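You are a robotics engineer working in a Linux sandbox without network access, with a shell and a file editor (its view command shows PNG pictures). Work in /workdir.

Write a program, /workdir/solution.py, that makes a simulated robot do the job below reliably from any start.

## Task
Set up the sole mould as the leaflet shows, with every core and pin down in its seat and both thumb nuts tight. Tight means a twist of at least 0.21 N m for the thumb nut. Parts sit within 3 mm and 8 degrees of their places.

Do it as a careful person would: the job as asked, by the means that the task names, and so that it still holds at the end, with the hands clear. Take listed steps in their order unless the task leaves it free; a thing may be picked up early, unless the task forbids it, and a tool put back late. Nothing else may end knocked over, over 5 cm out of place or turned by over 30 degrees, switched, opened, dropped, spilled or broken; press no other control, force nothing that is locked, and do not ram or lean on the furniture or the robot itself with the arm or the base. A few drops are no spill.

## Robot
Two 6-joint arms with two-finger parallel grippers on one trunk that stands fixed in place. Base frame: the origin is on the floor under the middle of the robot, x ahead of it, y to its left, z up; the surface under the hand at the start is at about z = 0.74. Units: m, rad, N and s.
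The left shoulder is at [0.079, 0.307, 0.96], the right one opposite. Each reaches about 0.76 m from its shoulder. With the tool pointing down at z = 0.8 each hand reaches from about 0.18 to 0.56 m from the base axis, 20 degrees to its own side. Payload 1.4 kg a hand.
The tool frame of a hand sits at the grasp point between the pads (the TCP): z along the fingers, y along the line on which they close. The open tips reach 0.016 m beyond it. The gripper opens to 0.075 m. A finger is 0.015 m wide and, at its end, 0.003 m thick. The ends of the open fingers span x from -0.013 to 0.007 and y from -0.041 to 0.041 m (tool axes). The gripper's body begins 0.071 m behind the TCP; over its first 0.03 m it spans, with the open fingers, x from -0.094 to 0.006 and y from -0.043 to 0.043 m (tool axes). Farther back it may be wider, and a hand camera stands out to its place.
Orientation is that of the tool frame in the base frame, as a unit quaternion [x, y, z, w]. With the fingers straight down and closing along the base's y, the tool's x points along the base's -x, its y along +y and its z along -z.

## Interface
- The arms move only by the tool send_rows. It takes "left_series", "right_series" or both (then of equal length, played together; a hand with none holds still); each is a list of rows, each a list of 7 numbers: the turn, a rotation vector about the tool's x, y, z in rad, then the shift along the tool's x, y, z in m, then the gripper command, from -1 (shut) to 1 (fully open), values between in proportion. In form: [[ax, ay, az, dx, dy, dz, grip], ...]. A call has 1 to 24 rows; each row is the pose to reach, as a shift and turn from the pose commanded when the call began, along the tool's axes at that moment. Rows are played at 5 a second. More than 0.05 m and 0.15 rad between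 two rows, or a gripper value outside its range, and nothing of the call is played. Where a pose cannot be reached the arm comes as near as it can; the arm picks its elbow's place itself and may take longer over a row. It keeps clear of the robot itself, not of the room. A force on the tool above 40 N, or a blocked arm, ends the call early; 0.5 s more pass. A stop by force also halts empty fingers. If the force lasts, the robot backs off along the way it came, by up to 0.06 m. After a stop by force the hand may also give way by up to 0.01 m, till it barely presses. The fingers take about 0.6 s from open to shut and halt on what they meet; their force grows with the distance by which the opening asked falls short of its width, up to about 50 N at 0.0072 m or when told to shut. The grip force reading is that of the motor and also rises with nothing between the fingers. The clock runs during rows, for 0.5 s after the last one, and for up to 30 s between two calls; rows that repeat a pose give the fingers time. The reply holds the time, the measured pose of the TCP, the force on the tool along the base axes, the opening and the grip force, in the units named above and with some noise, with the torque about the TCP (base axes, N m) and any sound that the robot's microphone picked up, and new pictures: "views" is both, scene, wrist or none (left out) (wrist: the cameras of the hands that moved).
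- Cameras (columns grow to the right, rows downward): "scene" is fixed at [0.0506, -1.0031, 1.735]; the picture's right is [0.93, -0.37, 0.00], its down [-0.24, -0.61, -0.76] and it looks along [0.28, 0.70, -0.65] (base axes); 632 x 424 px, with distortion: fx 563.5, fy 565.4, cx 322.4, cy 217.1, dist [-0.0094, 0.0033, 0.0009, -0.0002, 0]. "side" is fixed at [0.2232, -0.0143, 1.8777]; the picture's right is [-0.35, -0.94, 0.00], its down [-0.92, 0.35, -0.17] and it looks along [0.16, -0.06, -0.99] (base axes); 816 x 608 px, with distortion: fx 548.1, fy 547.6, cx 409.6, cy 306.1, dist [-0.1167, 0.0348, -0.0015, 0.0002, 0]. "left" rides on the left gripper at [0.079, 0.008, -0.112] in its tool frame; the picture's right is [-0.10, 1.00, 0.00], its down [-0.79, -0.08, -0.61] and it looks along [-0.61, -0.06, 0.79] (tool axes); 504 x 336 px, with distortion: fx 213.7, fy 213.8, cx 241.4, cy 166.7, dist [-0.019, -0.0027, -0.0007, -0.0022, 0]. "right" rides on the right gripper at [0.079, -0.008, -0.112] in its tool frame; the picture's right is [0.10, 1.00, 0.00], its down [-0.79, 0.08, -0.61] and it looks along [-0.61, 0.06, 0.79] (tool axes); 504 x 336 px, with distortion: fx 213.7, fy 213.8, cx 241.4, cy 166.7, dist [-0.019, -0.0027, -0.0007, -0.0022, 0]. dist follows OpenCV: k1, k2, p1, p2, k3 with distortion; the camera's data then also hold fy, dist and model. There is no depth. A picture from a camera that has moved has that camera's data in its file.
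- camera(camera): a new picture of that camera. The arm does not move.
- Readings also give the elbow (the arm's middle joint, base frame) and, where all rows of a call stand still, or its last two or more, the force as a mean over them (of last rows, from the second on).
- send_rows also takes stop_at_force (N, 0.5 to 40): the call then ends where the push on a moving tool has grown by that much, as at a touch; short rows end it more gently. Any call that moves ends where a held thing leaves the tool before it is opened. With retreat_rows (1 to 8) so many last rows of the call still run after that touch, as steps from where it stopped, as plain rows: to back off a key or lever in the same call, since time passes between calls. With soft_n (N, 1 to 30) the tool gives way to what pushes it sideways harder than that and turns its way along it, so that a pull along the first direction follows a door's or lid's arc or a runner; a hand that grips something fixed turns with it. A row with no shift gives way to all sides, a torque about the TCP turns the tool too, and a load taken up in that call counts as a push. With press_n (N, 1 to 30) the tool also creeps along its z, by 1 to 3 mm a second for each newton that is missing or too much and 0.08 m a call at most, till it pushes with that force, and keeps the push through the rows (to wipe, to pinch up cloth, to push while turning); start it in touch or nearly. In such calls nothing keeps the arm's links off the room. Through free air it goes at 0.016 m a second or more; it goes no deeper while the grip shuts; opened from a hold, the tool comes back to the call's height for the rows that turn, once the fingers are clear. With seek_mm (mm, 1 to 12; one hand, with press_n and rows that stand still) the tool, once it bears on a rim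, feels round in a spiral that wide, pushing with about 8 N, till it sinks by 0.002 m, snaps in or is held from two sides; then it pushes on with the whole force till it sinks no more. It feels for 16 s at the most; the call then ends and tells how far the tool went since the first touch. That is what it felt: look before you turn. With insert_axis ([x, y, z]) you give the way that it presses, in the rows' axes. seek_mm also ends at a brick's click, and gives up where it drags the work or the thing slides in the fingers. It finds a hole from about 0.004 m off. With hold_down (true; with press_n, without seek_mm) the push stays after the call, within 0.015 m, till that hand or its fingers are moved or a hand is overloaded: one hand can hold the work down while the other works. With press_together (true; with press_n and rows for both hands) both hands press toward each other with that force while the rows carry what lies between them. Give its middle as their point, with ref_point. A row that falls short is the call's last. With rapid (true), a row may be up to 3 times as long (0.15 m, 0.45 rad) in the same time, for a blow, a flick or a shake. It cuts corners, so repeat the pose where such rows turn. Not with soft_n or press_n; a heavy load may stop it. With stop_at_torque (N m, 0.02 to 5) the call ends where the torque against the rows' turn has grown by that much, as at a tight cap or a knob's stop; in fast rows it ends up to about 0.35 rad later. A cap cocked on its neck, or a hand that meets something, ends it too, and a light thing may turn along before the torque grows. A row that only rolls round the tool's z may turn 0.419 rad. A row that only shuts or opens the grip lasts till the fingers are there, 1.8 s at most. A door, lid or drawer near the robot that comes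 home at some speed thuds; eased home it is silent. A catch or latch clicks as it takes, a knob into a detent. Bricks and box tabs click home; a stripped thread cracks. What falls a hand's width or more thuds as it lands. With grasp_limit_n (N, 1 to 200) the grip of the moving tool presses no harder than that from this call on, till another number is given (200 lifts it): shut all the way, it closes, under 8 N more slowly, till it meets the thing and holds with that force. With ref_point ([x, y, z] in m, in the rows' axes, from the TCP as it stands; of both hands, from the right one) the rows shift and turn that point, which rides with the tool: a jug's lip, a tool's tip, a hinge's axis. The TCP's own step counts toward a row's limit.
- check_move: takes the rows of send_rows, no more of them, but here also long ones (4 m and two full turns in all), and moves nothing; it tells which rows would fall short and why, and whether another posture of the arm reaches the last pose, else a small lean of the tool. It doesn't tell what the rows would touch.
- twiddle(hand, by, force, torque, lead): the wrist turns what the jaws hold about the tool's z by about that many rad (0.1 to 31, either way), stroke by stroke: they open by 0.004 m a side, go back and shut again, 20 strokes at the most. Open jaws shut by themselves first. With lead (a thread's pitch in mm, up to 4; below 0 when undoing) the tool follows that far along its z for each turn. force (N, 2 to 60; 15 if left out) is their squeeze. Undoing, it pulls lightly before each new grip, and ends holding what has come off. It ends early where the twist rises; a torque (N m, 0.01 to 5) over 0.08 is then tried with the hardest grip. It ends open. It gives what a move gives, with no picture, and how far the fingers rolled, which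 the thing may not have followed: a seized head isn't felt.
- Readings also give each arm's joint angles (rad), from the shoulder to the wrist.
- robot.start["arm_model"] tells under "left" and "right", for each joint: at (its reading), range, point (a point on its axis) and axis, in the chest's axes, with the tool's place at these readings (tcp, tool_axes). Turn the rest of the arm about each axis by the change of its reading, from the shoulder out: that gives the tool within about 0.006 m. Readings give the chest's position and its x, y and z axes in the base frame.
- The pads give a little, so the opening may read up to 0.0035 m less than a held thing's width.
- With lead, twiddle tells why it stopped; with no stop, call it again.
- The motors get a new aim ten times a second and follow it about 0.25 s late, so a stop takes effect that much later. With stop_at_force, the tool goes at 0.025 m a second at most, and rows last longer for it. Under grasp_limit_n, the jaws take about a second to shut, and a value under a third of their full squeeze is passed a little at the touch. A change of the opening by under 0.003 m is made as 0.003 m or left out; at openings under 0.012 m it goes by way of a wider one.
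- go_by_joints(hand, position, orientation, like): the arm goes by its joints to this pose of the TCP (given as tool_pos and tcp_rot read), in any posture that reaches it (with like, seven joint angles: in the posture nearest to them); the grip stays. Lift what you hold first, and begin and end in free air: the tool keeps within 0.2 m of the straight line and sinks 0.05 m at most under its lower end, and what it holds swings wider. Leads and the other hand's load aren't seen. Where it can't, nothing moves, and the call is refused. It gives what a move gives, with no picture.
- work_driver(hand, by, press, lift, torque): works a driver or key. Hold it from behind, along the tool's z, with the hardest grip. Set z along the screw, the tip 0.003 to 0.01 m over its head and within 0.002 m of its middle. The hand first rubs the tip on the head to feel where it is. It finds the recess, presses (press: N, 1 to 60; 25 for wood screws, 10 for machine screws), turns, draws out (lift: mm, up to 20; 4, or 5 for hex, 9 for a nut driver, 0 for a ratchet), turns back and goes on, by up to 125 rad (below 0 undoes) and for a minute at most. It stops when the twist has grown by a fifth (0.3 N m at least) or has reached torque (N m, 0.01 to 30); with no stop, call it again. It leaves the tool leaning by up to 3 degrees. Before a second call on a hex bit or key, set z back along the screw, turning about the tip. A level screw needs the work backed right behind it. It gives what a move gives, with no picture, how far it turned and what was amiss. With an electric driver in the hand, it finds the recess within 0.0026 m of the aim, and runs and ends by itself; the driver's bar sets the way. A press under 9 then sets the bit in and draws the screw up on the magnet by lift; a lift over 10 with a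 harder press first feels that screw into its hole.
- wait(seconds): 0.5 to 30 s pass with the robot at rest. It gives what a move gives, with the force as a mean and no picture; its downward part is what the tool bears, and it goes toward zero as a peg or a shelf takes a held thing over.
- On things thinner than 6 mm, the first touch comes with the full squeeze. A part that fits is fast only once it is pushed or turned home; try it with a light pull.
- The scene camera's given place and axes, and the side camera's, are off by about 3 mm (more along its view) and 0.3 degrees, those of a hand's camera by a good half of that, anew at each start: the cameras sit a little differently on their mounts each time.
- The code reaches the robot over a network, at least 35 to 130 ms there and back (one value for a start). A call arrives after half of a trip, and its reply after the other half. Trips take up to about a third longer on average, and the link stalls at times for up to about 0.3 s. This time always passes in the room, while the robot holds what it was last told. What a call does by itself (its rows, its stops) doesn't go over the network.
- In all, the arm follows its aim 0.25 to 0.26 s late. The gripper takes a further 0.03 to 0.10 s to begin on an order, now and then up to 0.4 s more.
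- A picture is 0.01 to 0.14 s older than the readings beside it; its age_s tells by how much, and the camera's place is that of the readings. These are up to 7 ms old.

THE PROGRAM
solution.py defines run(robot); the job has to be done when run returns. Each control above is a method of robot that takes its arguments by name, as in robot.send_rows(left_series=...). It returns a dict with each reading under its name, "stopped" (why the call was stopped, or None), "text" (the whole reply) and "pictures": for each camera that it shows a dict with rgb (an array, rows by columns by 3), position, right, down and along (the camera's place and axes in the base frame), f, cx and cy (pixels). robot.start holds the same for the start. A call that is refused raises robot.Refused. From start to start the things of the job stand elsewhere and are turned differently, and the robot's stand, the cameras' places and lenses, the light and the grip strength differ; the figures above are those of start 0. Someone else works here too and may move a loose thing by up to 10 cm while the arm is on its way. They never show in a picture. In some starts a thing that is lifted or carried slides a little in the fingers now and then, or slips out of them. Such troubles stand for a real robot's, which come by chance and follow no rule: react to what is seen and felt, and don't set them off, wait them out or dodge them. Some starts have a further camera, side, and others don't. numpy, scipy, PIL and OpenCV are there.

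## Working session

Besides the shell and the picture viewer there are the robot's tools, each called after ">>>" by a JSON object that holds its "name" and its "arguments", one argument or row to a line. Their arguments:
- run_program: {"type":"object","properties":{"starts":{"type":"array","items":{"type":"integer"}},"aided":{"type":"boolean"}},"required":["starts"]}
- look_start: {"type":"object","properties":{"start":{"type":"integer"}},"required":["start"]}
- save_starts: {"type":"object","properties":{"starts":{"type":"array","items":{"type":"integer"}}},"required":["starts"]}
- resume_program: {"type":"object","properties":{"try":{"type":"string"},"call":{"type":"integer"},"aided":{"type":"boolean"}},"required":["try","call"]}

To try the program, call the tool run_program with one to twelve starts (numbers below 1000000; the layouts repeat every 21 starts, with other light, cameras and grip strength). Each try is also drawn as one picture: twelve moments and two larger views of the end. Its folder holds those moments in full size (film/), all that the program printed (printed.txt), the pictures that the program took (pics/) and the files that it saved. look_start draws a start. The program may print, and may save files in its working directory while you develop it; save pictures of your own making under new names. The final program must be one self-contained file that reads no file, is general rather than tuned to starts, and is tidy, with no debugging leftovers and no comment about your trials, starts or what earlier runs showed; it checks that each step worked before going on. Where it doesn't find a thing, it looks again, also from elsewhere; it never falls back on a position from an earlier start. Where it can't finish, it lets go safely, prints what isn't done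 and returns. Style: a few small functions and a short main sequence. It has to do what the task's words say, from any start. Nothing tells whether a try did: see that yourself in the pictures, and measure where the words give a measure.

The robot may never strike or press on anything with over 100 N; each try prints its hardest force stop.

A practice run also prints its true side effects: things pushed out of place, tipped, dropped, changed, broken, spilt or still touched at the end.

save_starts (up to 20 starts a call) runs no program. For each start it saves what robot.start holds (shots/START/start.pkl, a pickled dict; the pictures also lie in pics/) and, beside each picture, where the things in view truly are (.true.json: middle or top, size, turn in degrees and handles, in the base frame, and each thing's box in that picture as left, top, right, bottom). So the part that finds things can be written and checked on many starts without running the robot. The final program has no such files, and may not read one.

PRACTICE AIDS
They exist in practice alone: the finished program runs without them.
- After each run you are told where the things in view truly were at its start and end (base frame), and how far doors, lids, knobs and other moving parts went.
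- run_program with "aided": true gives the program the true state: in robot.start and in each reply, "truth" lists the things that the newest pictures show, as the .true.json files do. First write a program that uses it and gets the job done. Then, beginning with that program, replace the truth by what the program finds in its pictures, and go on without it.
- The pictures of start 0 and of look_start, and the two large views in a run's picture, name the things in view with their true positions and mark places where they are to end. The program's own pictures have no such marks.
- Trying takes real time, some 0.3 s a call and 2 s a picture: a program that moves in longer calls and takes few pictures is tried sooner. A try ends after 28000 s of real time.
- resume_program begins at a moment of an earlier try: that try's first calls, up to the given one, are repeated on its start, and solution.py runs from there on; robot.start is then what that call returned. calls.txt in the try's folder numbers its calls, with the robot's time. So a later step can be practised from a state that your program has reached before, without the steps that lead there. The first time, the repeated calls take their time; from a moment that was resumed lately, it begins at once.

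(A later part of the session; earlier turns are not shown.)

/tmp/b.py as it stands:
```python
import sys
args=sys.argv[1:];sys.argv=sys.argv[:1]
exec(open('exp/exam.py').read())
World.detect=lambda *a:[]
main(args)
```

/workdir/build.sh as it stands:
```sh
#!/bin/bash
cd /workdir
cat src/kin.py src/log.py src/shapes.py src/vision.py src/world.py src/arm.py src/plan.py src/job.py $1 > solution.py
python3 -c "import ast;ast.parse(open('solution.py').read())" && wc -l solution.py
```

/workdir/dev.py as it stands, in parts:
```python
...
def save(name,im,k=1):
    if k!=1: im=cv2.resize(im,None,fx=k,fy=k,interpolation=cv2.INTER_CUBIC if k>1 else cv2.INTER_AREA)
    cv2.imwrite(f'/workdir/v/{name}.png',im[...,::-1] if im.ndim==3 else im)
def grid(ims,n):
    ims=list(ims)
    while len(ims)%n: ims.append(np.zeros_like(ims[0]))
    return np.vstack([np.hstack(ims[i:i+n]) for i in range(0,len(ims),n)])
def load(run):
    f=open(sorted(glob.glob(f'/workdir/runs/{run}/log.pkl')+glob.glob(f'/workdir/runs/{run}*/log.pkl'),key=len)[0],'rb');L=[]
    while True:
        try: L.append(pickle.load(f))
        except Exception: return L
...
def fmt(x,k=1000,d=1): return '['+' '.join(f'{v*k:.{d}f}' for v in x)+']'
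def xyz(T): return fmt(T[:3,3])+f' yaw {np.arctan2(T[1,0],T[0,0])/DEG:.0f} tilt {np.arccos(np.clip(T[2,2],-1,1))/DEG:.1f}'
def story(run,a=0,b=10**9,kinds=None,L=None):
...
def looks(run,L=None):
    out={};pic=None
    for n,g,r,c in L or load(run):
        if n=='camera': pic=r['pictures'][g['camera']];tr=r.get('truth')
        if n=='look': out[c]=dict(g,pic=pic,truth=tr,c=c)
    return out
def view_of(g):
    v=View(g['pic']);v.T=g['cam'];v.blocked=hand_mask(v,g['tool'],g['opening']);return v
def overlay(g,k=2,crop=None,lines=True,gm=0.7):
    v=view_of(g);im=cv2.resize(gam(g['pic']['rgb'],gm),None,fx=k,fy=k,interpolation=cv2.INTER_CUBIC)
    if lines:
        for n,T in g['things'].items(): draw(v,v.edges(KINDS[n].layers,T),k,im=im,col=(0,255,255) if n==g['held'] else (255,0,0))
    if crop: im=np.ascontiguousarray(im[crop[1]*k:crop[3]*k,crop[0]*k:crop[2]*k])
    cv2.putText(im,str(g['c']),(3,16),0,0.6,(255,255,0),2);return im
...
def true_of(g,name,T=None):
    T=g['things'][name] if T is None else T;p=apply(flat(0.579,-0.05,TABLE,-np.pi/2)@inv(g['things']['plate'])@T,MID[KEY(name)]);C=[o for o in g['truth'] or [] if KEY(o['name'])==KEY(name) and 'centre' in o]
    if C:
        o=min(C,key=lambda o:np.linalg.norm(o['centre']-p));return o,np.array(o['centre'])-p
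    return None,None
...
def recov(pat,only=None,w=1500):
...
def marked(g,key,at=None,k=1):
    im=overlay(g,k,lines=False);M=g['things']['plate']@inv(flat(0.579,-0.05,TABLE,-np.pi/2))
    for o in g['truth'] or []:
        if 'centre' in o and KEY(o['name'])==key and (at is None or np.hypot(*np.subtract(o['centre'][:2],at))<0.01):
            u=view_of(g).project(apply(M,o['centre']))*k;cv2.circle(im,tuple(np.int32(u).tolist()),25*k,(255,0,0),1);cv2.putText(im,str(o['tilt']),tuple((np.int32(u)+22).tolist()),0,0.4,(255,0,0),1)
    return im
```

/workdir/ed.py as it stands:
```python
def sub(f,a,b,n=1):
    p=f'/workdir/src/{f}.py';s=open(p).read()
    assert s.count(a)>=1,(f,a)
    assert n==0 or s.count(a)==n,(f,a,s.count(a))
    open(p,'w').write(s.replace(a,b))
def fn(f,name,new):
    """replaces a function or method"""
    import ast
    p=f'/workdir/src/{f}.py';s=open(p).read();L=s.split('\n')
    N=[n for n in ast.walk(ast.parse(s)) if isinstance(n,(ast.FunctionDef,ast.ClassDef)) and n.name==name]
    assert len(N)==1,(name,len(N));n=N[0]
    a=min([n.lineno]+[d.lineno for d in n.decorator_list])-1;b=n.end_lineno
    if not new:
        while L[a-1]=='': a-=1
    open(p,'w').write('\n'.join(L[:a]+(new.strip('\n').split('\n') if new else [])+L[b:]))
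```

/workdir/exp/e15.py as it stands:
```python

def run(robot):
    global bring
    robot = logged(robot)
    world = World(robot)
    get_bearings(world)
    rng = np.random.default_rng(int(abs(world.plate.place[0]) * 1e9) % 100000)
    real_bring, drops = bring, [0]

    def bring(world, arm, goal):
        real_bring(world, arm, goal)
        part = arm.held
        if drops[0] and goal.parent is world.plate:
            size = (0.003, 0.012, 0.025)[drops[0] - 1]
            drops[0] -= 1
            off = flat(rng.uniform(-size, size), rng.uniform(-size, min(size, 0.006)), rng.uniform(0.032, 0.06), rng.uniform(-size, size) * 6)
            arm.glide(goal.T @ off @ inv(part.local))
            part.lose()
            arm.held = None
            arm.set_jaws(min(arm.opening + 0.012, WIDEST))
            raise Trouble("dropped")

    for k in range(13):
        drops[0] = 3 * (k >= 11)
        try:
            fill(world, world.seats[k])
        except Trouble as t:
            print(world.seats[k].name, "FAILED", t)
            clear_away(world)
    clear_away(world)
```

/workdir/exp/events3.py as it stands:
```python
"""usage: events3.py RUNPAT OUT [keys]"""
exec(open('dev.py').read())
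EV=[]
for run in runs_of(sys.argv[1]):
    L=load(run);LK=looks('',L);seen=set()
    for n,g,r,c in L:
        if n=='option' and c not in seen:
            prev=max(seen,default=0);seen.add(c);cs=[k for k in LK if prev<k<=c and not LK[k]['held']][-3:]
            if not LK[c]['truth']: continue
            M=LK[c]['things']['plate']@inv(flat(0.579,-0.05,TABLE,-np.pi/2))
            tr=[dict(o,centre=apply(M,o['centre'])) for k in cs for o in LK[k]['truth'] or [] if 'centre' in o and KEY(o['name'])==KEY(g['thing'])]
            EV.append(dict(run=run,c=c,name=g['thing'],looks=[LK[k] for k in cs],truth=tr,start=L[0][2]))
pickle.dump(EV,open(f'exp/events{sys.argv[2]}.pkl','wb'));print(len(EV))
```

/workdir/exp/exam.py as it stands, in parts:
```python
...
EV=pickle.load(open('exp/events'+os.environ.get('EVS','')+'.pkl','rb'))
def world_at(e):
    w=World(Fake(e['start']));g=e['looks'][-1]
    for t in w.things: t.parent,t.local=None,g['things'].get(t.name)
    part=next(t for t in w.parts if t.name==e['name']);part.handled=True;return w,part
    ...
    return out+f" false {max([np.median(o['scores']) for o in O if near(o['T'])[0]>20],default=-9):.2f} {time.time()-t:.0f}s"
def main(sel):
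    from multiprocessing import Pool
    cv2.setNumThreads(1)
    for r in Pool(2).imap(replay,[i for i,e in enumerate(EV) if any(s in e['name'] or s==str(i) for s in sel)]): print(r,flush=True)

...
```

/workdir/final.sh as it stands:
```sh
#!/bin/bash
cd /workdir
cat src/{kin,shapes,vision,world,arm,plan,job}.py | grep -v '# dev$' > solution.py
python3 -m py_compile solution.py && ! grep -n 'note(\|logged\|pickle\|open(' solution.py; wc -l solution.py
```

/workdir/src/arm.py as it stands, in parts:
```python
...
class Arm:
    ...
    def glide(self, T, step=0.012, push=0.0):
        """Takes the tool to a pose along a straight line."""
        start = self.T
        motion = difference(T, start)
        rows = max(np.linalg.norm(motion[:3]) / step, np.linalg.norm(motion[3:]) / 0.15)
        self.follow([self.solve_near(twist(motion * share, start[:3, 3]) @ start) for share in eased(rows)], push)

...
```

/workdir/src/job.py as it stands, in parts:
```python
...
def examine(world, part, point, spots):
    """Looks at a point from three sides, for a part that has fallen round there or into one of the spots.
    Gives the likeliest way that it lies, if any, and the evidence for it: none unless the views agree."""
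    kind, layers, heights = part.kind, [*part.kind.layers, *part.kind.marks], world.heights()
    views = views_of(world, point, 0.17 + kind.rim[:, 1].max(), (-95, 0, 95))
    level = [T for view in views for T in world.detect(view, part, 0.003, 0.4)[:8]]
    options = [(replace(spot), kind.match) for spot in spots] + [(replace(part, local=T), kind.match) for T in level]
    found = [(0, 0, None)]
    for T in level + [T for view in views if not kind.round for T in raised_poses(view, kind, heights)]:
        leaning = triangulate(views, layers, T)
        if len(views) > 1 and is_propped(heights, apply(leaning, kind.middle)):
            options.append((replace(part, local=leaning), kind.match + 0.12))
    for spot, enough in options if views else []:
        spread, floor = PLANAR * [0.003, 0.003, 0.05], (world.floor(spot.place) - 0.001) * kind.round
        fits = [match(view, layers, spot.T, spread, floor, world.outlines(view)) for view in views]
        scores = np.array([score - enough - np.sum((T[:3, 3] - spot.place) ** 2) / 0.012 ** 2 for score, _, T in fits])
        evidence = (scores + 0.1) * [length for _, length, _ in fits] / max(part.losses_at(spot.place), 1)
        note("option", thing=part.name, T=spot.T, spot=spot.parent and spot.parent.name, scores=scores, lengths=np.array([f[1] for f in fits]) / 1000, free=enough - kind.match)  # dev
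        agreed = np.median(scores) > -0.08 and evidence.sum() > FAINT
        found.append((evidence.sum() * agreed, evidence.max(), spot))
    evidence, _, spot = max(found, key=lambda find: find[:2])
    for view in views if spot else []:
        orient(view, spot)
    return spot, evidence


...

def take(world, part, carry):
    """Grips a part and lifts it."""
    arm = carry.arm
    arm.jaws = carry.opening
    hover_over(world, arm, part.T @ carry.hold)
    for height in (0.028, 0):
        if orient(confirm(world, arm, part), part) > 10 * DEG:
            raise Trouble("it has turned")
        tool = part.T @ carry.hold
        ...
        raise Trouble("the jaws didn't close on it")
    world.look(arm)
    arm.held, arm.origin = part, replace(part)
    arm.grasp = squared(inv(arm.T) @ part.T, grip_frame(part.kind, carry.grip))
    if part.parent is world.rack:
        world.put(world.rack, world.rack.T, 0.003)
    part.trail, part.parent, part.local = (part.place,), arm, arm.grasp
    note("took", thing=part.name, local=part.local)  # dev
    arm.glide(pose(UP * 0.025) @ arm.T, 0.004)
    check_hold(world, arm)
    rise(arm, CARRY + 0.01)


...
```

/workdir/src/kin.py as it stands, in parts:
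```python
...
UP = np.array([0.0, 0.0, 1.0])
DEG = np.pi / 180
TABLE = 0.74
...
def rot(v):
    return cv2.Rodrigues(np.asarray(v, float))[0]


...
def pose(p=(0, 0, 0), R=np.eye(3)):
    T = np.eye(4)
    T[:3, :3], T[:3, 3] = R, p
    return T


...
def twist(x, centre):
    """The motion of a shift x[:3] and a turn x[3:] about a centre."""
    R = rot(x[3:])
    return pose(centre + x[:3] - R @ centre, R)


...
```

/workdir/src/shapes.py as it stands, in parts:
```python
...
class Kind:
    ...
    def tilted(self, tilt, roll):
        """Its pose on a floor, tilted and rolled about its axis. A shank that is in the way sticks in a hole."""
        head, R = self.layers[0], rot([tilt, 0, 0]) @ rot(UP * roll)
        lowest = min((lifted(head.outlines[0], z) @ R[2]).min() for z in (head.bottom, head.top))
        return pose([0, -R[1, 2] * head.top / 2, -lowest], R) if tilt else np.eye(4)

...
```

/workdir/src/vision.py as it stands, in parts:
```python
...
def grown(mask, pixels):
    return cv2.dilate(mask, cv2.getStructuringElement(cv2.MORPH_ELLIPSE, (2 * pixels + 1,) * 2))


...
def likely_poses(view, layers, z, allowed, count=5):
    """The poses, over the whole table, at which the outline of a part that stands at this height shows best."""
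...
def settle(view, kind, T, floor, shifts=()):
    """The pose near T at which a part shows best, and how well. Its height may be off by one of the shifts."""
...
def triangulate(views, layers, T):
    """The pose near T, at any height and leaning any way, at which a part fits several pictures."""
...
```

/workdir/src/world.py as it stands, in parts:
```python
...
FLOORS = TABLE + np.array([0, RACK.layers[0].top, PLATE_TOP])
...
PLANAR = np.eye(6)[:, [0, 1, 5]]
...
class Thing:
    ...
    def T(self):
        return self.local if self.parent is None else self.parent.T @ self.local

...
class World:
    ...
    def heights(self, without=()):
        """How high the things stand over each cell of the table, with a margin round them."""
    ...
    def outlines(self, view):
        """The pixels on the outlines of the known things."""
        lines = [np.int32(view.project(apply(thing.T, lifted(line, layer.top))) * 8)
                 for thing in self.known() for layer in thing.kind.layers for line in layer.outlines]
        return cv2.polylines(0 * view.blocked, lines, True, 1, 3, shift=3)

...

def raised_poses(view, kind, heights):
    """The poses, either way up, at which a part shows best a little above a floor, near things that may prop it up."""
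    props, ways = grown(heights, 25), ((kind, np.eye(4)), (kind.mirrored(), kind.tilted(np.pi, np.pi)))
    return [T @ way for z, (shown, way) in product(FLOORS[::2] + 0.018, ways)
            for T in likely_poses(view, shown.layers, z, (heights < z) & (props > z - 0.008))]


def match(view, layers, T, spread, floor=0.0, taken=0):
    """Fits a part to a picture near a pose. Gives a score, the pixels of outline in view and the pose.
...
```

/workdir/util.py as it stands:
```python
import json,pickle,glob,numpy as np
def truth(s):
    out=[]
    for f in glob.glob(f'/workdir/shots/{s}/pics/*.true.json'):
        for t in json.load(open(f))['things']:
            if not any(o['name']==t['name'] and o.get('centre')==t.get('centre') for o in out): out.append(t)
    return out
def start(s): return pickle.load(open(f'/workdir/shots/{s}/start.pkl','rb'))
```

```bash
cd /workdir && cat > /tmp/a.py <<'E'
exec(open('dev.py').read())
for run,a,b in (('031_start172',421,470),('031_start177',651,666),('031_start172',604,620)):
    L=load(run);LK=looks('',L)
    for n,g,r,c in L:
        if a<=c<=b:
            if n=='inhand':
                k=LK[c];o,d=true_of(k,g['thing']);T=k['things'][g['thing']]
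                print(c,'share %.2f'%g['share'],fmt(g['by']),xyz(T),'true',o and (o['yaw'],o['tilt'],o['foot_top_z'],fmt(d)),f"open {k['opening']*1000:.1f}")
            if n in('trouble','took','plan'): story('',c,c,n,L)
    if a==421: ims=[overlay(LK[k],1) for k in LK if 429<=k<=440][:6]
save('a',grid(ims,3))
E
python /tmp/a.py
```

```text
421 plan left ring left lean 35 head 94 cost 1.8 True
429 took thing=left ring local=[-3.9 -38.2 25.6] yaw -87 tilt 145.5
431 share 0.81 [-0.2 0.1 -0.8 -3.3 26.8 3.9] [577.8 26.4 788.8] yaw -91 tilt 6.9 true (-91.0, 8, [0.771, 0.824], '[-0.1 0.7 -0.9]') open 12.0
436 share 0.14 [0.0 -0.1 -0.8 -23.0 11.9 -2.5] [579.1 25.8 792.5] yaw -90 tilt 2.1 true (-91.0, 8, [0.773, 0.825], '[-0.6 0.1 -2.6]') open 12.0
436 trouble thing=left ring text=it has shifted in the fingers
441 share 0.34 [0.3 1.0 0.4 18.6 31.2 10.5] [578.4 27.0 795.4] yaw -91 tilt 7.2 true (-91.0, 10, [0.773, 0.833], '[-0.7 0.1 -1.5]') open 12.0
451 plan left ring left lean 34 head 94 cost 1.8 True
459 took thing=left ring local=[-3.0 -38.2 25.9] yaw -87 tilt 145.7
461 share 0.81 [-0.5 0.0 -0.7 -4.8 31.7 1.2] [577.5 27.3 790.3] yaw -91 tilt 6.8 true (-91.0, 9, [0.771, 0.826], '[0.3 -0.1 -1.4]') open 12.0
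466 share 0.15 [-0.2 0.1 0.4 -11.2 5.6 1.3] [579.5 25.7 795.6] yaw -90 tilt 1.9 true (-90.0, 9, [0.775, 0.829], '[-1.0 0.3 -2.6]') open 12.0
466 trouble thing=left ring text=it has shifted in the fingers
651 plan right ring right lean 24 head 86 cost 1.3 True
659 took thing=right ring local=[-4.2 38.2 23.3] yaw -94 tilt 155.5
661 share 0.89 [-0.3 0.1 -0.4 6.5 34.0 -4.3] [577.7 -112.5 790.7] yaw -91 tilt 8.2 true (-91.0, 10, [0.769, 0.829], '[-0.1 -0.2 -0.8]') open 11.8
665 share 0.18 [0.6 0.2 0.9 6.1 23.4 -9.9] [578.1 -111.7 832.9] yaw -90 tilt 0.5 true (-90.0, 5, [0.822, 0.86], '[0.5 0.0 -0.9]') open 11.8
665 trouble thing=right ring text=it has shifted in the fingers
604 plan right ring right lean 28 head 86 cost 1.7 True
612 took thing=right ring local=[-2.5 38.2 23.9] yaw -94 tilt 151.8
614 share 0.90 [-0.2 0.0 0.2 0.7 1.2 5.2] [657.7 -287.8 759.3] yaw -85 tilt 0.3 true (-85.0, 0, [0.758, 0.778], '[0.2 -0.1 -0.3]') open 11.7
619 trouble thing=right ring text=dropped
```

View /workdir/v/a.png

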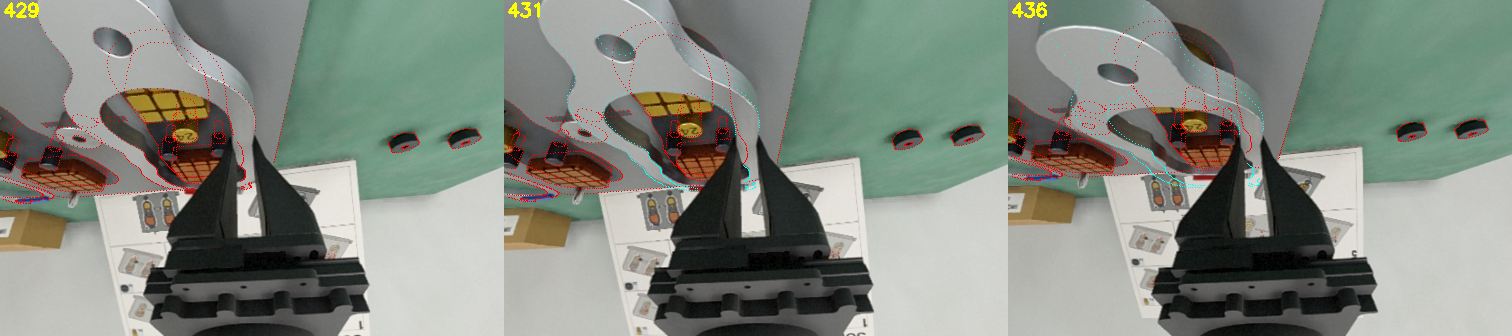

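```bash
cd /workdir && python - <<'E'
from ed import *
sub('job','''def take(world, part, carry):''','''def set_level(arm, part):
    """Raises the low end of a held part that leans a little: a ring that is cocked on a dowel binds if it is pulled."""
    if 0.975 < part.T[2, 2] < 0.9995:
        high_end = max(part.body, key=lambda point: point[2])
        arm.glide(twist(np.r_[0, 0, 0, np.cross(part.T[:3, 2], UP)], high_end) @ arm.T, 0.003)


def take(world, part, carry):''')
sub('job','''    arm.glide(pose(UP * 0.025) @ arm.T, 0.004)
    check_hold''','''    set_level(arm, part)
    arm.glide(pose(UP * 0.025) @ arm.T, 0.004)
    check_hold''')
E
cat > /tmp/a.py <<'E'
exec(open('dev.py').read())
L=load('031_start172');LK=looks('',L)
for n,g,r,c in L:
    if n=='option' and c in(394,402) and np.median(g['scores'])>-0.25: print(c,xyz(g['T']),g['spot'],np.round(g['scores'],2),g['free'],round((g['scores']+0.1)@g['lengths']*1000))
save('a',grid([marked(LK[k],'left ring') for k in LK if 389<=k<=394],3))
E
python /tmp/a.py | uniq
sed -e 's/size = (0.003, 0.012, 0.025)\[drops\[0\] - 1\]/size = 0.004/' -e 's/for k in range(13):/for k in (11, 12):/' -e 's/drops\[0\] = 3 \* (k >= 11)/drops[0] = 5/' exp/e15.py > exp/e16.py; ./build.sh exp/e16.py
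```

```text
394 [576.1 15.7 801.0] yaw 89 tilt 164.1 None [-0.12  0.06  0.04] 0.12 169
402 [575.0 19.3 789.6] yaw -91 tilt 16.2 None [-0.23  0.16  0.16] 0.12 265
402 [575.8 16.1 801.1] yaw 89 tilt 164.0 None [-0.25  0.05  0.01] 0.12 102
1949 solution.py
```

View /workdir/v/a.png

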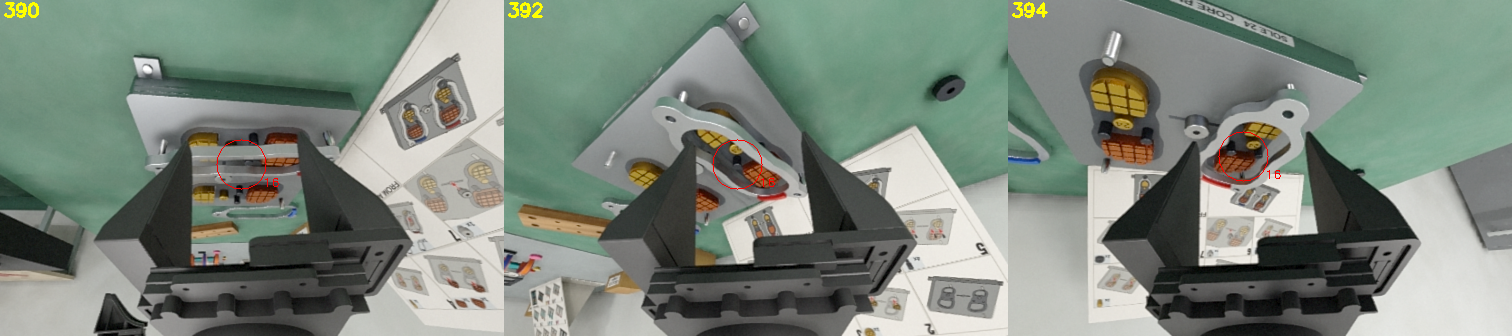

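```bash
cd /workdir && ./final.sh && python exp/events3.py 031 4 && python - <<'E'
from ed import *
fn('world','raised_poses','''
def raised_poses(views, kind, heights):
    """The poses, either way up, at which a part shows best a little above a floor, near things that may prop it up."""
    props = grown(heights, 25)
    poses = [triangulate(views, kind.layers, T) for view, z in product(views, FLOORS[::2] + 0.018)
             for T in likely_poses(view, kind.layers, z, (heights < z) & (props > z - 0.008))]
    return poses + [T @ kind.tilted(np.pi, np.pi) for T in poses]
''')
sub('job','''level + [T for view in views if not kind.round for T in raised_poses(view, kind, heights)]:''','''level + ([] if kind.round else raised_poses(views, kind, heights)):''')
E
sed -i 's/^def main(sel):/def main(sel):\n    global EV/' exp/exam.py; sed -i '1a import cv2;cv2.setNumThreads(0)' exp/exam.py
time OMP_NUM_THREADS=1 OPENBLAS_NUM_THREADS=1 EVS=4 timeout 500 python /tmp/b.py ring > exp/e4B.txt; grep -c ' ok ' exp/e4B.txt; grep -v ' ok ' exp/e4B.txt; tail -2 exp/e4B.txt
```

```text
1855 solution.py
97
86
51 031_start173 488 right ring NONE false -0.48 6s
52 031_start173 494 right ring NONE false -0.53 6s
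53 031_start173 503 right ring NONE false -0.48 5s
54 031_start173 509 right ring NONE false -0.49 7s
55 031_start173 516 right ring NONE false -0.44 6s
56 031_start173 523 right ring NONE false -0.54 4s
95 031_start177 704 right ring ok  d0 t8/8 0.13 ev415 FREE false -0.47 7s
96 031_start177 731 right ring ok  d1 t15/15 0.13 ev428 FREE false -0.46 7s
real	5m10.680s
user	9m51.287s
sys	0m18.480s
```

```bash
cd /workdir && cat > /tmp/a.py <<'E'
exec(open('dev.py').read())
recov('031_start173',only='ring')
L=load('031_start173');LK=looks('',L)
for n,g,r,c in L:
    if n=='option' and 483<c<535 and np.median(g['scores'])>-0.25: print(c,xyz(g['T']),g['spot'],np.round(g['scores'],2),g['free'],round((g['scores']+0.1)@g['lengths']*1000))
save('a',grid([marked(LK[k],'right ring') for k in LK if 483<=k<=494],3))
print([o for o in LK[488]['truth'] if 'right mould' in o['name']])
E
python /tmp/a.py | uniq; grep '172 394' exp/e4B.txt;  time OMP_NUM_THREADS=1 OPENBLAS_NUM_THREADS=1 EVS=3 timeout 400 python /tmp/b.py ring > exp/e3B.txt; grep -c ' ok ' exp/e3B.txt; grep -v ' ok ' exp/e3B.txt
```

```text
tart173   left ring dropped|376 FOUND  t5/5 [0 -0 0]|376 plan l31F|387 too|393 
tart173   left ring dropped|399 FOUND  t16/17 [-0 0 -0]|399 plan l41F|407 too|413 
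tart173   left ring dropped|419 FOUND  t0/0 [0 -0 0]|419 plan l28F|429 too|439 low|444 plan r19F|453 too|460 
tart173   right ring dropped|466 FOUND  t12/12 [-0 -0 0]|466 plan r17F|476 too|482 
tart173   right ring dropped|536 FOUND  t17/19 [-1 -0 2]|536 plan r24F|544 too|549 
tart173   right ring dropped|555 FOUND  t16/16 [-0 -0 1]|555 plan r24F|563 too|580 low
529 [574.0 -119.3 791.9] yaw -90 tilt 18.7 None [ 0.07 -1.78  0.09] 0.12 82
529 [574.9 -115.6 803.2] yaw 90 tilt 161.3 None [-0.14 -1.91 -0.02] 0.12 -122
[{'name': 'right mould ring', 'centre': [0.576, -0.119, 0.8], 'size': [0.103, 0.234, 0.018], 'yaw': -90.0, 'tilt': 19, 'foot_top_z': [0.769, 0.832]}]
33 031_start172 394 left ring ok  d1 t16/16 0.16 ev297 FREE false -0.43 6s
42
2 030_start158 425 left ring NONE false -0.51 7s
3 030_start158 431 left ring NONE false -0.47 7s
4 030_start158 455 left ring NONE false -0.46 6s
5 030_start158 500 left ring NONE false -0.48 6s
8 030_start158 574 left ring NONE false -0.45 6s
9 030_start158 581 left ring NONE false -0.49 7s
10 030_start158 594 left ring NONE false -0.48 7s
11 030_start158 600 left ring NONE false -0.52 7s
16 030_start159 421 left ring NONE false -0.52 6s
19 030_start159 443 left ring NONE false -0.50 6s
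20 030_start159 449 left ring NONE false -0.50 8s
21 030_start159 456 left ring NONE false -0.48 7s
22 030_start159 463 left ring NONE false -0.52 5s
23 030_start159 469 left ring NONE false -0.52 7s
24 030_start159 476 left ring NONE false -0.58 5s
real	3m24.150s
user	6m26.928s
sys	0m12.366s
```

View /workdir/v/a.png

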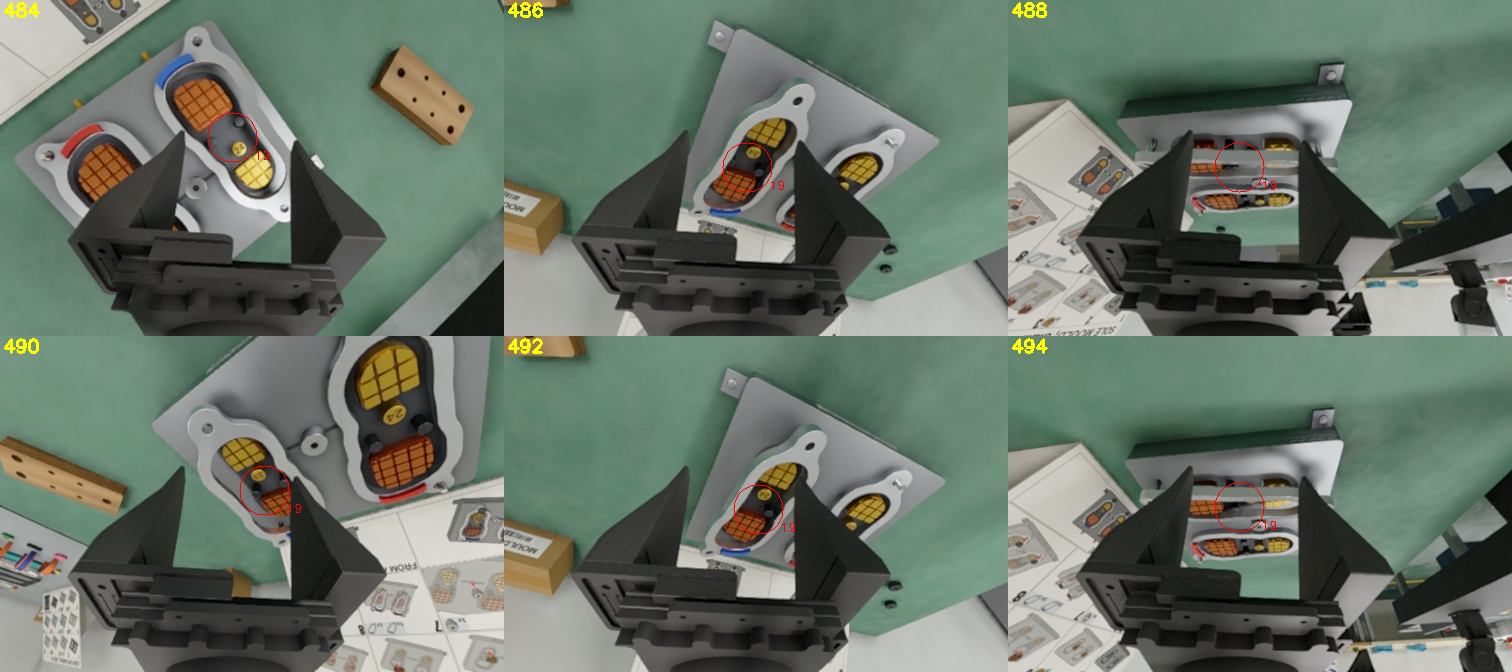

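```bash
cd /workdir && cat > /tmp/a.py <<'E'
import sys,os
os.environ['EVS']='4';sys.argv=sys.argv[:1]
exec(open('exp/exam.py').read())
for i in (51,52,53):
    e=EV[i];w,part=world_at(e);V=[view_of(g) for g in e['looks']];H=w.heights();kind=part.kind;layers=kind.layers
    sc=lambda T:np.round([match(v,layers,T,PLANAR*[0.003,0.003,0.05],0,w.outlines(v))[0] for v in V],2)
    for k,v in enumerate(V):
        for z in (0.79,):
            for T in likely_poses(v,layers,z,(H<z)&(grown(H,25)>z-0.008)):
                if np.linalg.norm(T[:2,3]-[0.575,-0.119])>0.04: continue
                U=triangulate(V,layers,triangulate(V,layers,T))
                W=[triangulate(V,layers,triangulate(V,layers,T@pose(R=rot([0,a*DEG,0])))) for a in (-15,15)]
                print(i,k,xyz(T)[:-9],'->',xyz(U),sc(U),'|',*[sc(x) for x in W])
E
python /tmp/a.py
```

```text
51 0 [582.5 -115.0 790.0] yaw -93 -> [581.6 -110.9 790.8] yaw -92 tilt 5.0 [0.19 0.37 0.11] | [0.72 0.88 0.47] [0.39 0.25 0.11]
51 0 [577.5 -130.0 790.0] yaw 83 -> [577.6 -133.1 788.4] yaw 81 tilt 11.7 [0.25 0.21 0.18] | [0.26 0.13 0.19] [0.25 0.17 0.33]
51 1 [590.0 -112.5 790.0] yaw 80 -> [591.9 -109.6 793.2] yaw 79 tilt 6.3 [0.15 0.33 0.16] | [0.15 0.33 0.15] [0.14 0.33 0.23]
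51 1 [580.0 -110.0 790.0] yaw -90 -> [581.6 -110.9 790.8] yaw -92 tilt 5.0 [0.18 0.37 0.12] | [0.72 0.87 0.47] [0.39 0.24 0.1 ]
51 1 [570.0 -110.0 790.0] yaw 77 -> [566.0 -106.8 792.1] yaw 80 tilt 11.0 [0.13 0.15 0.13] | [0.15 0.14 0.09] [0.12 0.19 0.18]
51 1 [542.5 -127.5 790.0] yaw 103 -> [538.3 -127.6 795.0] yaw 103 tilt 11.1 [0.14 0.15 0.16] | [0.18 0.12 0.18] [0.12 0.17 0.2 ]
51 2 [582.5 -95.0 790.0] yaw -100 -> [582.3 -94.7 791.4] yaw -102 tilt 3.3 [0.18 0.16 0.1 ] | [0.22 0.16 0.14] [0.17 0.18 0.11]
52 0 [582.5 -127.5 790.0] yaw 80 -> [580.6 -128.4 788.2] yaw 80 tilt 4.5 [0.26 0.15 0.22] | [0.25 0.15 0.22] [0.28 0.32 0.3 ]
52 1 [580.0 -110.0 790.0] yaw -90 -> [575.4 -106.7 792.5] yaw -90 tilt 7.4 [0.29 0.28 0.12] | [0.97 0.88 0.56] [0.28 0.28 0.1 ]
52 1 [590.0 -112.5 790.0] yaw 80 -> [584.6 -108.3 786.5] yaw 79 tilt 5.5 [0.19 0.38 0.13] | [0.18 0.33 0.12] [0.28 0.32 0.3 ]
52 1 [570.0 -107.5 790.0] yaw 77 -> [571.3 -106.4 787.3] yaw 77 tilt 3.4 [0.09 0.25 0.14] | [0.14 0.18 0.12] [0.2  0.22 0.27]
52 1 [562.5 -105.0 790.0] yaw -93 -> [558.6 -101.9 794.5] yaw -98 tilt 8.2 [0.2  0.14 0.09] | [0.23 0.21 0.21] [0.28 0.19 0.08]
52 2 [557.5 -87.5 790.0] yaw -100 -> [559.4 -90.6 792.4] yaw -102 tilt 2.0 [0.12 0.15 0.11] | [0.1  0.14 0.12] [0.11 0.18 0.09]
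```

```bash
cd /workdir && python - <<'E'
from ed import *
fn('world','raised_poses','''
def raised_poses(views, kind, heights):
    """The poses, either way up, at which a part shows a little above a floor, near things that may prop it up."""
    props, leans = grown(heights, 25), [pose(R=rot([0, lean * DEG, 0])) for lean in (-15, 0, 15)]
    guesses = [T for view, z in product(views, FLOORS[::2] + 0.018)
               for T in likely_poses(view, kind.layers, z, (heights < z) & (props > z - 0.008))]
    poses = [triangulate(views, kind.layers, T @ lean) for T, lean in product(guesses, leans)]
    poses = [T for T in poses if any(settle(view, kind, T, TABLE)[1] > 0.45 for view in views)]
    return poses + [T @ kind.tilted(np.pi, np.pi) for T in poses]
''')
E
export OMP_NUM_THREADS=1 OPENBLAS_NUM_THREADS=1;  time EVS=4 timeout 560 python /tmp/b.py ring > exp/e4B.txt; grep -c ' ok ' exp/e4B.txt; grep -v ' ok ' exp/e4B.txt; tail -1 exp/e4B.txt; ./build.sh exp/e16.py
```

```text
88
53 031_start173 503 right ring NONE false -0.66 6s
54 031_start173 509 right ring NONE false -0.58 7s
55 031_start173 516 right ring NONE false -9.00 5s
56 031_start173 523 right ring NONE false -0.70 5s
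96 031_start177 731 right ring ok  d1 t15/15 0.13 ev428 FREE false -0.49 8s
1952 solution.py
real	6m49.683s
user	13m10.105s
sys	0m18.209s
```

>>> {"name": "run_program", "arguments": {
  "starts": [178,179,180,181,182,183],
  "aided": true
}}

```text
start 178: the program ran to its end; ended at 672 s after 302 calls; force stops 0; side effects: none; picture: runs/032_start178/film.png
truly, at the start (base frame, m): heel core middle [0.369, 0.181, 0.75], turned -98.0 degrees; left toe core middle [0.586, 0.389, 0.749], turned -80.0 degrees; size stamp middle [0.362, -0.409, 0.761], turned -86.0 degrees; strap pin middle [0.406, -0.406, 0.761], turned -86.0 degrees; strap pin middle [0.408, -0.446, 0.761], turned -86.0 degrees; left mould ring middle [0.681, 0.158, 0.749], turned -87.0 degrees; heel core middle [0.448, 0.224, 0.75], turned -90.0 degrees; right toe core middle [0.549, 0.281, 0.749], turned -100.0 degrees; size stamp middle [0.364, -0.449, 0.761], turned -86.0 degrees; strap pin middle [0.445, -0.404, 0.761], turned -86.0 degrees; strap pin middle [0.448, -0.443, 0.761], turned -86.0 degrees; right mould ring middle [0.583, -0.303, 0.749], turned -90.0 degrees; sprue bush middle [0.489, -0.421, 0.76], turned -86.0 degrees; thumb nut middle [0.761, 0.258, 0.747], turned -84.0 degrees; thumb nut middle [0.755, 0.37, 0.747], turned -94.0 degrees; pin rack middle [0.425, -0.425, 0.75], turned -86.0 degrees
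truly, at the end (base frame, m): heel core middle [0.369, 0.181, 0.75], turned -98.0 degrees; left toe core middle [0.586, 0.389, 0.749], turned -80.0 degrees; size stamp middle [0.362, -0.409, 0.761], turned -86.0 degrees; strap pin middle [0.406, -0.406, 0.761], turned -86.0 degrees; strap pin middle [0.408, -0.446, 0.761], turned -86.0 degrees; left mould ring middle [0.578, 0.019, 0.781], turned -90.0 degrees; heel core middle [0.448, 0.224, 0.75], turned -90.0 degrees; right toe core middle [0.549, 0.281, 0.749], turned -100.0 degrees; size stamp middle [0.364, -0.449, 0.761], turned -86.0 degrees; strap pin middle [0.445, -0.404, 0.761], turned -86.0 degrees; strap pin middle [0.448, -0.443, 0.761], turned -86.0 degrees; right mould ring middle [0.578, -0.119, 0.781], turned -90.0 degrees; sprue bush middle [0.489, -0.421, 0.76], turned -86.0 degrees; thumb nut middle [0.761, 0.258, 0.747], turned -84.0 degrees; thumb nut middle [0.755, 0.37, 0.747], turned -94.0 degrees; pin rack middle [0.425, -0.425, 0.75], turned -86.0 degrees
Trouble with the left ring: dropped.
Trouble with the left ring: dropped.
Trouble with the left ring: dropped.
Trouble with the left ring: dropped.
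Trouble with the left ring: dropped.
Trouble with the right ring: dropped.
Trouble with the right ring: dropped.
Trouble with the right ring: dropped.
Trouble with the right ring: dropped.
Trouble with the right ring: dropped.

start 179: the program ran to its end; ended at 636 s after 288 calls; force stops 0; side effects: none; picture: runs/032_start179/film.png
truly, at the start (base frame, m): heel core middle [0.497, 0.294, 0.75], turned -102.0 degrees; left toe core middle [0.569, 0.419, 0.749], turned -84.0 degrees; size stamp middle [0.448, -0.415, 0.761], turned -112.0 degrees; strap pin middle [0.489, -0.431, 0.761], turned -112.0 degrees; strap pin middle [0.474, -0.468, 0.761], turned -112.0 degrees; left mould ring middle [0.54, 0.169, 0.749], turned -80.0 degrees; heel core middle [0.357, 0.253, 0.75], turned -52.0 degrees; right toe core middle [0.582, 0.29, 0.749], turned -97.0 degrees; size stamp middle [0.433, -0.452, 0.761], turned -112.0 degrees; strap pin middle [0.526, -0.446, 0.761], turned -112.0 degrees; strap pin middle [0.511, -0.483, 0.761], turned -112.0 degrees; right mould ring middle [0.619, -0.299, 0.749], turned -85.0 degrees; sprue bush middle [0.558, -0.48, 0.76], turned -112.0 degrees; thumb nut middle [0.728, 0.306, 0.747], turned -113.0 degrees; thumb nut middle [0.635, 0.385, 0.747], turned -117.0 degrees; pin rack middle [0.498, -0.456, 0.75], turned -112.0 degrees
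truly, at the end (base frame, m): heel core middle [0.497, 0.294, 0.75], turned -102.0 degrees; left toe core middle [0.569, 0.419, 0.749], turned -84.0 degrees; size stamp middle [0.448, -0.415, 0.761], turned -112.0 degrees; strap pin middle [0.489, -0.431, 0.761], turned -112.0 degrees; strap pin middle [0.474, -0.468, 0.761], turned -112.0 degrees; left mould ring middle [0.578, 0.019, 0.781], turned -90.0 degrees; heel core middle [0.357, 0.253, 0.75], turned -52.0 degrees; right toe core middle [0.582, 0.29, 0.749], turned -97.0 degrees; size stamp middle [0.433, -0.452, 0.761], turned -112.0 degrees; strap pin middle [0.526, -0.446, 0.761], turned -112.0 degrees; strap pin middle [0.511, -0.483, 0.761], turned -112.0 degrees; right mould ring middle [0.577, -0.119, 0.781], turned -90.0 degrees; sprue bush middle [0.558, -0.48, 0.76], turned -112.0 degrees; thumb nut middle [0.728, 0.306, 0.747], turned -113.0 degrees; thumb nut middle [0.635, 0.385, 0.747], turned -117.0 degrees; pin rack middle [0.498, -0.456, 0.75], turned -112.0 degrees
Trouble with the left ring: dropped.
Trouble with the left ring: dropped.
Trouble with the left ring: dropped.
Trouble with the left ring: dropped.
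Trouble with the left ring: dropped.
Trouble with the right ring: dropped.
Trouble with the right ring: dropped.
Trouble with the right ring: dropped.
Trouble with the right ring: dropped.
Trouble with the right ring: dropped.

start 180: the program ran to its end; ended at 826 s after 307 calls; force stops 0; side effects: none; picture: runs/032_start180/film.png
truly, at the start (base frame, m): heel core middle [0.39, 0.225, 0.75], turned -136.0 degrees; left toe core middle [0.58, 0.396, 0.749], turned -53.0 degrees; size stamp middle [0.472, -0.393, 0.761], turned -120.0 degrees; strap pin middle [0.51, -0.416, 0.761], turned -120.0 degrees; strap pin middle [0.49, -0.45, 0.761], turned -120.0 degrees; left mould ring middle [0.567, 0.16, 0.749], turned -84.0 degrees; heel core middle [0.415, 0.384, 0.75], turned -96.0 degrees; right toe core middle [0.553, 0.28, 0.749], turned -82.0 degrees; size stamp middle [0.452, -0.428, 0.761], turned -120.0 degrees; strap pin middle [0.545, -0.436, 0.761], turned -120.0 degrees; strap pin middle [0.525, -0.47, 0.761], turned -120.0 degrees; right mould ring middle [0.592, -0.242, 0.749], turned -99.0 degrees; sprue bush middle [0.571, -0.474, 0.76], turned -120.0 degrees; thumb nut middle [0.684, 0.258, 0.747], turned -91.0 degrees; thumb nut middle [0.654, 0.32, 0.747], turned -52.0 degrees; pin rack middle [0.516, -0.442, 0.75], turned -120.0 degrees
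truly, at the end (base frame, m): heel core middle [0.39, 0.225, 0.75], turned -136.0 degrees; left toe core middle [0.58, 0.396, 0.749], turned -53.0 degrees; size stamp middle [0.472, -0.393, 0.761], turned -120.0 degrees; strap pin middle [0.51, -0.416, 0.761], turned -120.0 degrees; strap pin middle [0.49, -0.45, 0.761], turned -120.0 degrees; left mould ring middle [0.577, 0.019, 0.781], turned -90.0 degrees; heel core middle [0.415, 0.384, 0.75], turned -96.0 degrees; right toe core middle [0.553, 0.28, 0.749], turned -82.0 degrees; size stamp middle [0.452, -0.428, 0.761], turned -120.0 degrees; strap pin middle [0.545, -0.436, 0.761], turned -120.0 degrees; strap pin middle [0.525, -0.47, 0.761], turned -120.0 degrees; right mould ring middle [0.574, -0.114, 0.799], turned -90.0 degrees; sprue bush middle [0.571, -0.474, 0.76], turned -120.0 degrees; thumb nut middle [0.684, 0.258, 0.747], turned -91.0 degrees; thumb nut middle [0.654, 0.32, 0.747], turned -52.0 degrees; pin rack middle [0.516, -0.442, 0.75], turned -120.0 degrees
Trouble with the left ring: dropped.
Trouble with the left ring: it slipped out of the fingers.
Trouble with the left ring: dropped.
Trouble with the left ring: dropped.
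Trouble with the left ring: dropped.
Trouble with the left ring: dropped.
Trouble with the left ring: it slipped out of the fingers.
Trouble with the right ring: dropped.
Trouble with the right ring: it is nowhere to be seen.
right ring FAILED it is nowhere to be seen

start 181: the program ran to its end; ended at 755 s after 269 calls; force stops 0; side effects: none; picture: runs/032_start181/film.png
truly, at the start (base frame, m): heel core middle [0.409, 0.25, 0.75], turned -98.0 degrees; left toe core middle [0.582, 0.392, 0.749], turned -69.0 degrees; size stamp middle [0.448, -0.43, 0.761], turned -68.0 degrees; strap pin middle [0.489, -0.413, 0.761], turned -68.0 degrees; strap pin middle [0.504, -0.45, 0.761], turned -68.0 degrees; left mould ring middle [0.571, 0.166, 0.749], turned -96.0 degrees; heel core middle [0.445, 0.32, 0.75], turned -58.0 degrees; right toe core middle [0.575, 0.29, 0.749], turned -72.0 degrees; size stamp middle [0.463, -0.467, 0.761], turned -68.0 degrees; strap pin middle [0.526, -0.398, 0.761], turned -68.0 degrees; strap pin middle [0.541, -0.435, 0.761], turned -68.0 degrees; right mould ring middle [0.578, -0.279, 0.749], turned -90.0 degrees; sprue bush middle [0.573, -0.401, 0.76], turned -68.0 degrees; thumb nut middle [0.655, 0.266, 0.747], turned -119.0 degrees; thumb nut middle [0.735, 0.316, 0.747], turned -70.0 degrees; pin rack middle [0.513, -0.425, 0.75], turned -68.0 degrees
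truly, at the end (base frame, m): heel core middle [0.409, 0.25, 0.75], turned -98.0 degrees; left toe core middle [0.582, 0.392, 0.749], turned -69.0 degrees; size stamp middle [0.448, -0.43, 0.761], turned -68.0 degrees; strap pin middle [0.489, -0.413, 0.761], turned -68.0 degrees; strap pin middle [0.504, -0.45, 0.761], turned -68.0 degrees; left mould ring middle [0.572, 0.017, 0.8], turned -89.0 degrees; heel core middle [0.445, 0.32, 0.75], turned -58.0 degrees; right toe core middle [0.575, 0.29, 0.749], turned -72.0 degrees; size stamp middle [0.463, -0.467, 0.761], turned -68.0 degrees; strap pin middle [0.526, -0.398, 0.761], turned -68.0 degrees; strap pin middle [0.541, -0.435, 0.761], turned -68.0 degrees; right mould ring middle [0.577, -0.119, 0.781], turned -90.0 degrees; sprue bush middle [0.573, -0.401, 0.76], turned -68.0 degrees; thumb nut middle [0.655, 0.266, 0.747], turned -119.0 degrees; thumb nut middle [0.735, 0.316, 0.747], turned -70.0 degrees; pin rack middle [0.513, -0.425, 0.75], turned -68.0 degrees
Trouble with the left ring: dropped.
Trouble with the left ring: it is nowhere to be seen.
left ring FAILED it is nowhere to be seen
Trouble with the right ring: dropped.
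Trouble with the right ring: dropped.
Trouble with the right ring: dropped.
Trouble with the right ring: dropped.
Trouble with the right ring: dropped.
Trouble with the right ring: it has shifted in the fingers.

start 182: the program ran to its end; ended at 793 s after 339 calls; force stops 0; side effects: none; picture: runs/032_start182/film.png
truly, at the start (base frame, m): heel core middle [0.464, 0.275, 0.75], turned -86.0 degrees; left toe core middle [0.563, 0.401, 0.749], turned -94.0 degrees; size stamp middle [0.464, -0.416, 0.761], turned -94.0 degrees; strap pin middle [0.508, -0.419, 0.761], turned -94.0 degrees; strap pin middle [0.505, -0.459, 0.761], turned -94.0 degrees; left mould ring middle [0.554, 0.181, 0.749], turned -90.0 degrees; heel core middle [0.467, 0.405, 0.75], turned -77.0 degrees; right toe core middle [0.575, 0.284, 0.749], turned -103.0 degrees; size stamp middle [0.461, -0.456, 0.761], turned -94.0 degrees; strap pin middle [0.548, -0.422, 0.761], turned -94.0 degrees; strap pin middle [0.545, -0.462, 0.761], turned -94.0 degrees; right mould ring middle [0.467, -0.269, 0.749], turned -104.0 degrees; sprue bush middle [0.588, -0.445, 0.76], turned -94.0 degrees; thumb nut middle [0.773, 0.193, 0.747], turned -63.0 degrees; thumb nut middle [0.678, 0.317, 0.747], turned -111.0 degrees; pin rack middle [0.524, -0.44, 0.75], turned -94.0 degrees
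truly, at the end (base frame, m): heel core middle [0.464, 0.275, 0.75], turned -86.0 degrees; left toe core middle [0.563, 0.401, 0.749], turned -94.0 degrees; size stamp middle [0.464, -0.416, 0.761], turned -94.0 degrees; strap pin middle [0.508, -0.419, 0.761], turned -94.0 degrees; strap pin middle [0.505, -0.459, 0.761], turned -94.0 degrees; left mould ring middle [0.578, 0.019, 0.781], turned -90.0 degrees; heel core middle [0.467, 0.405, 0.75], turned -77.0 degrees; right toe core middle [0.575, 0.284, 0.749], turned -103.0 degrees; size stamp middle [0.461, -0.456, 0.761], turned -94.0 degrees; strap pin middle [0.548, -0.422, 0.761], turned -94.0 degrees; strap pin middle [0.545, -0.462, 0.761], turned -94.0 degrees; right mould ring middle [0.578, -0.119, 0.781], turned -90.0 degrees; sprue bush middle [0.588, -0.445, 0.76], turned -94.0 degrees; thumb nut middle [0.773, 0.193, 0.747], turned -63.0 degrees; thumb nut middle [0.678, 0.317, 0.747], turned -111.0 degrees; pin rack middle [0.524, -0.44, 0.75], turned -94.0 degrees
Trouble with the left ring: dropped.
Trouble with the left ring: dropped.
Trouble with the left ring: dropped.
Trouble with the left ring: dropped.
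Trouble with the left ring: dropped.
Trouble with the right ring: dropped.
Trouble with the right ring: dropped.
Trouble with the right ring: dropped.
Trouble with the right ring: dropped.
Trouble with the right ring: it slipped out of the fingers.
Trouble with the right ring: dropped.

start 183: the program ran to its end; ended at 576 s after 251 calls; force stops 0; side effects: none; picture: runs/032_start183/film.png
truly, at the start (base frame, m): heel core middle [0.371, 0.172, 0.75], turned -116.0 degrees; left toe core middle [0.563, 0.408, 0.749], turned -68.0 degrees; size stamp middle [0.434, -0.385, 0.761], turned -118.0 degrees; strap pin middle [0.473, -0.406, 0.761], turned -118.0 degrees; strap pin middle [0.454, -0.441, 0.761], turned -118.0 degrees; left mould ring middle [0.546, 0.166, 0.749], turned -97.0 degrees; heel core middle [0.371, 0.265, 0.75], turned -104.0 degrees; right toe core middle [0.56, 0.281, 0.749], turned -107.0 degrees; size stamp middle [0.416, -0.42, 0.761], turned -118.0 degrees; strap pin middle [0.508, -0.425, 0.761], turned -118.0 degrees; strap pin middle [0.49, -0.46, 0.761], turned -118.0 degrees; right mould ring middle [0.501, -0.266, 0.749], turned -102.0 degrees; sprue bush middle [0.536, -0.462, 0.76], turned -118.0 degrees; thumb nut middle [0.714, 0.278, 0.747], turned -123.0 degrees; thumb nut middle [0.745, 0.353, 0.747], turned -63.0 degrees; pin rack middle [0.48, -0.432, 0.75], turned -118.0 degrees
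truly, at the end (base frame, m): heel core middle [0.371, 0.172, 0.75], turned -116.0 degrees; left toe core middle [0.563, 0.408, 0.749], turned -68.0 degrees; size stamp middle [0.434, -0.385, 0.761], turned -118.0 degrees; strap pin middle [0.473, -0.406, 0.761], turned -118.0 degrees; strap pin middle [0.454, -0.441, 0.761], turned -118.0 degrees; left mould ring middle [0.577, 0.019, 0.781], turned -90.0 degrees; heel core middle [0.371, 0.265, 0.75], turned -104.0 degrees; right toe core middle [0.56, 0.281, 0.749], turned -107.0 degrees; size stamp middle [0.416, -0.42, 0.761], turned -118.0 degrees; strap pin middle [0.508, -0.425, 0.761], turned -118.0 degrees; strap pin middle [0.49, -0.46, 0.761], turned -118.0 degrees; right mould ring middle [0.577, -0.119, 0.781], turned -90.0 degrees; sprue bush middle [0.536, -0.462, 0.76], turned -118.0 degrees; thumb nut middle [0.714, 0.278, 0.747], turned -123.0 degrees; thumb nut middle [0.745, 0.353, 0.747], turned -63.0 degrees; pin rack middle [0.48, -0.432, 0.75], turned -118.0 degrees
Trouble with the left ring: dropped.
Trouble with the left ring: dropped.
Trouble with the left ring: dropped.
Trouble with the left ring: dropped.
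Trouble with the left ring: dropped.
Trouble with the right ring: dropped.
Trouble with the right ring: dropped.
Trouble with the right ring: dropped.
```

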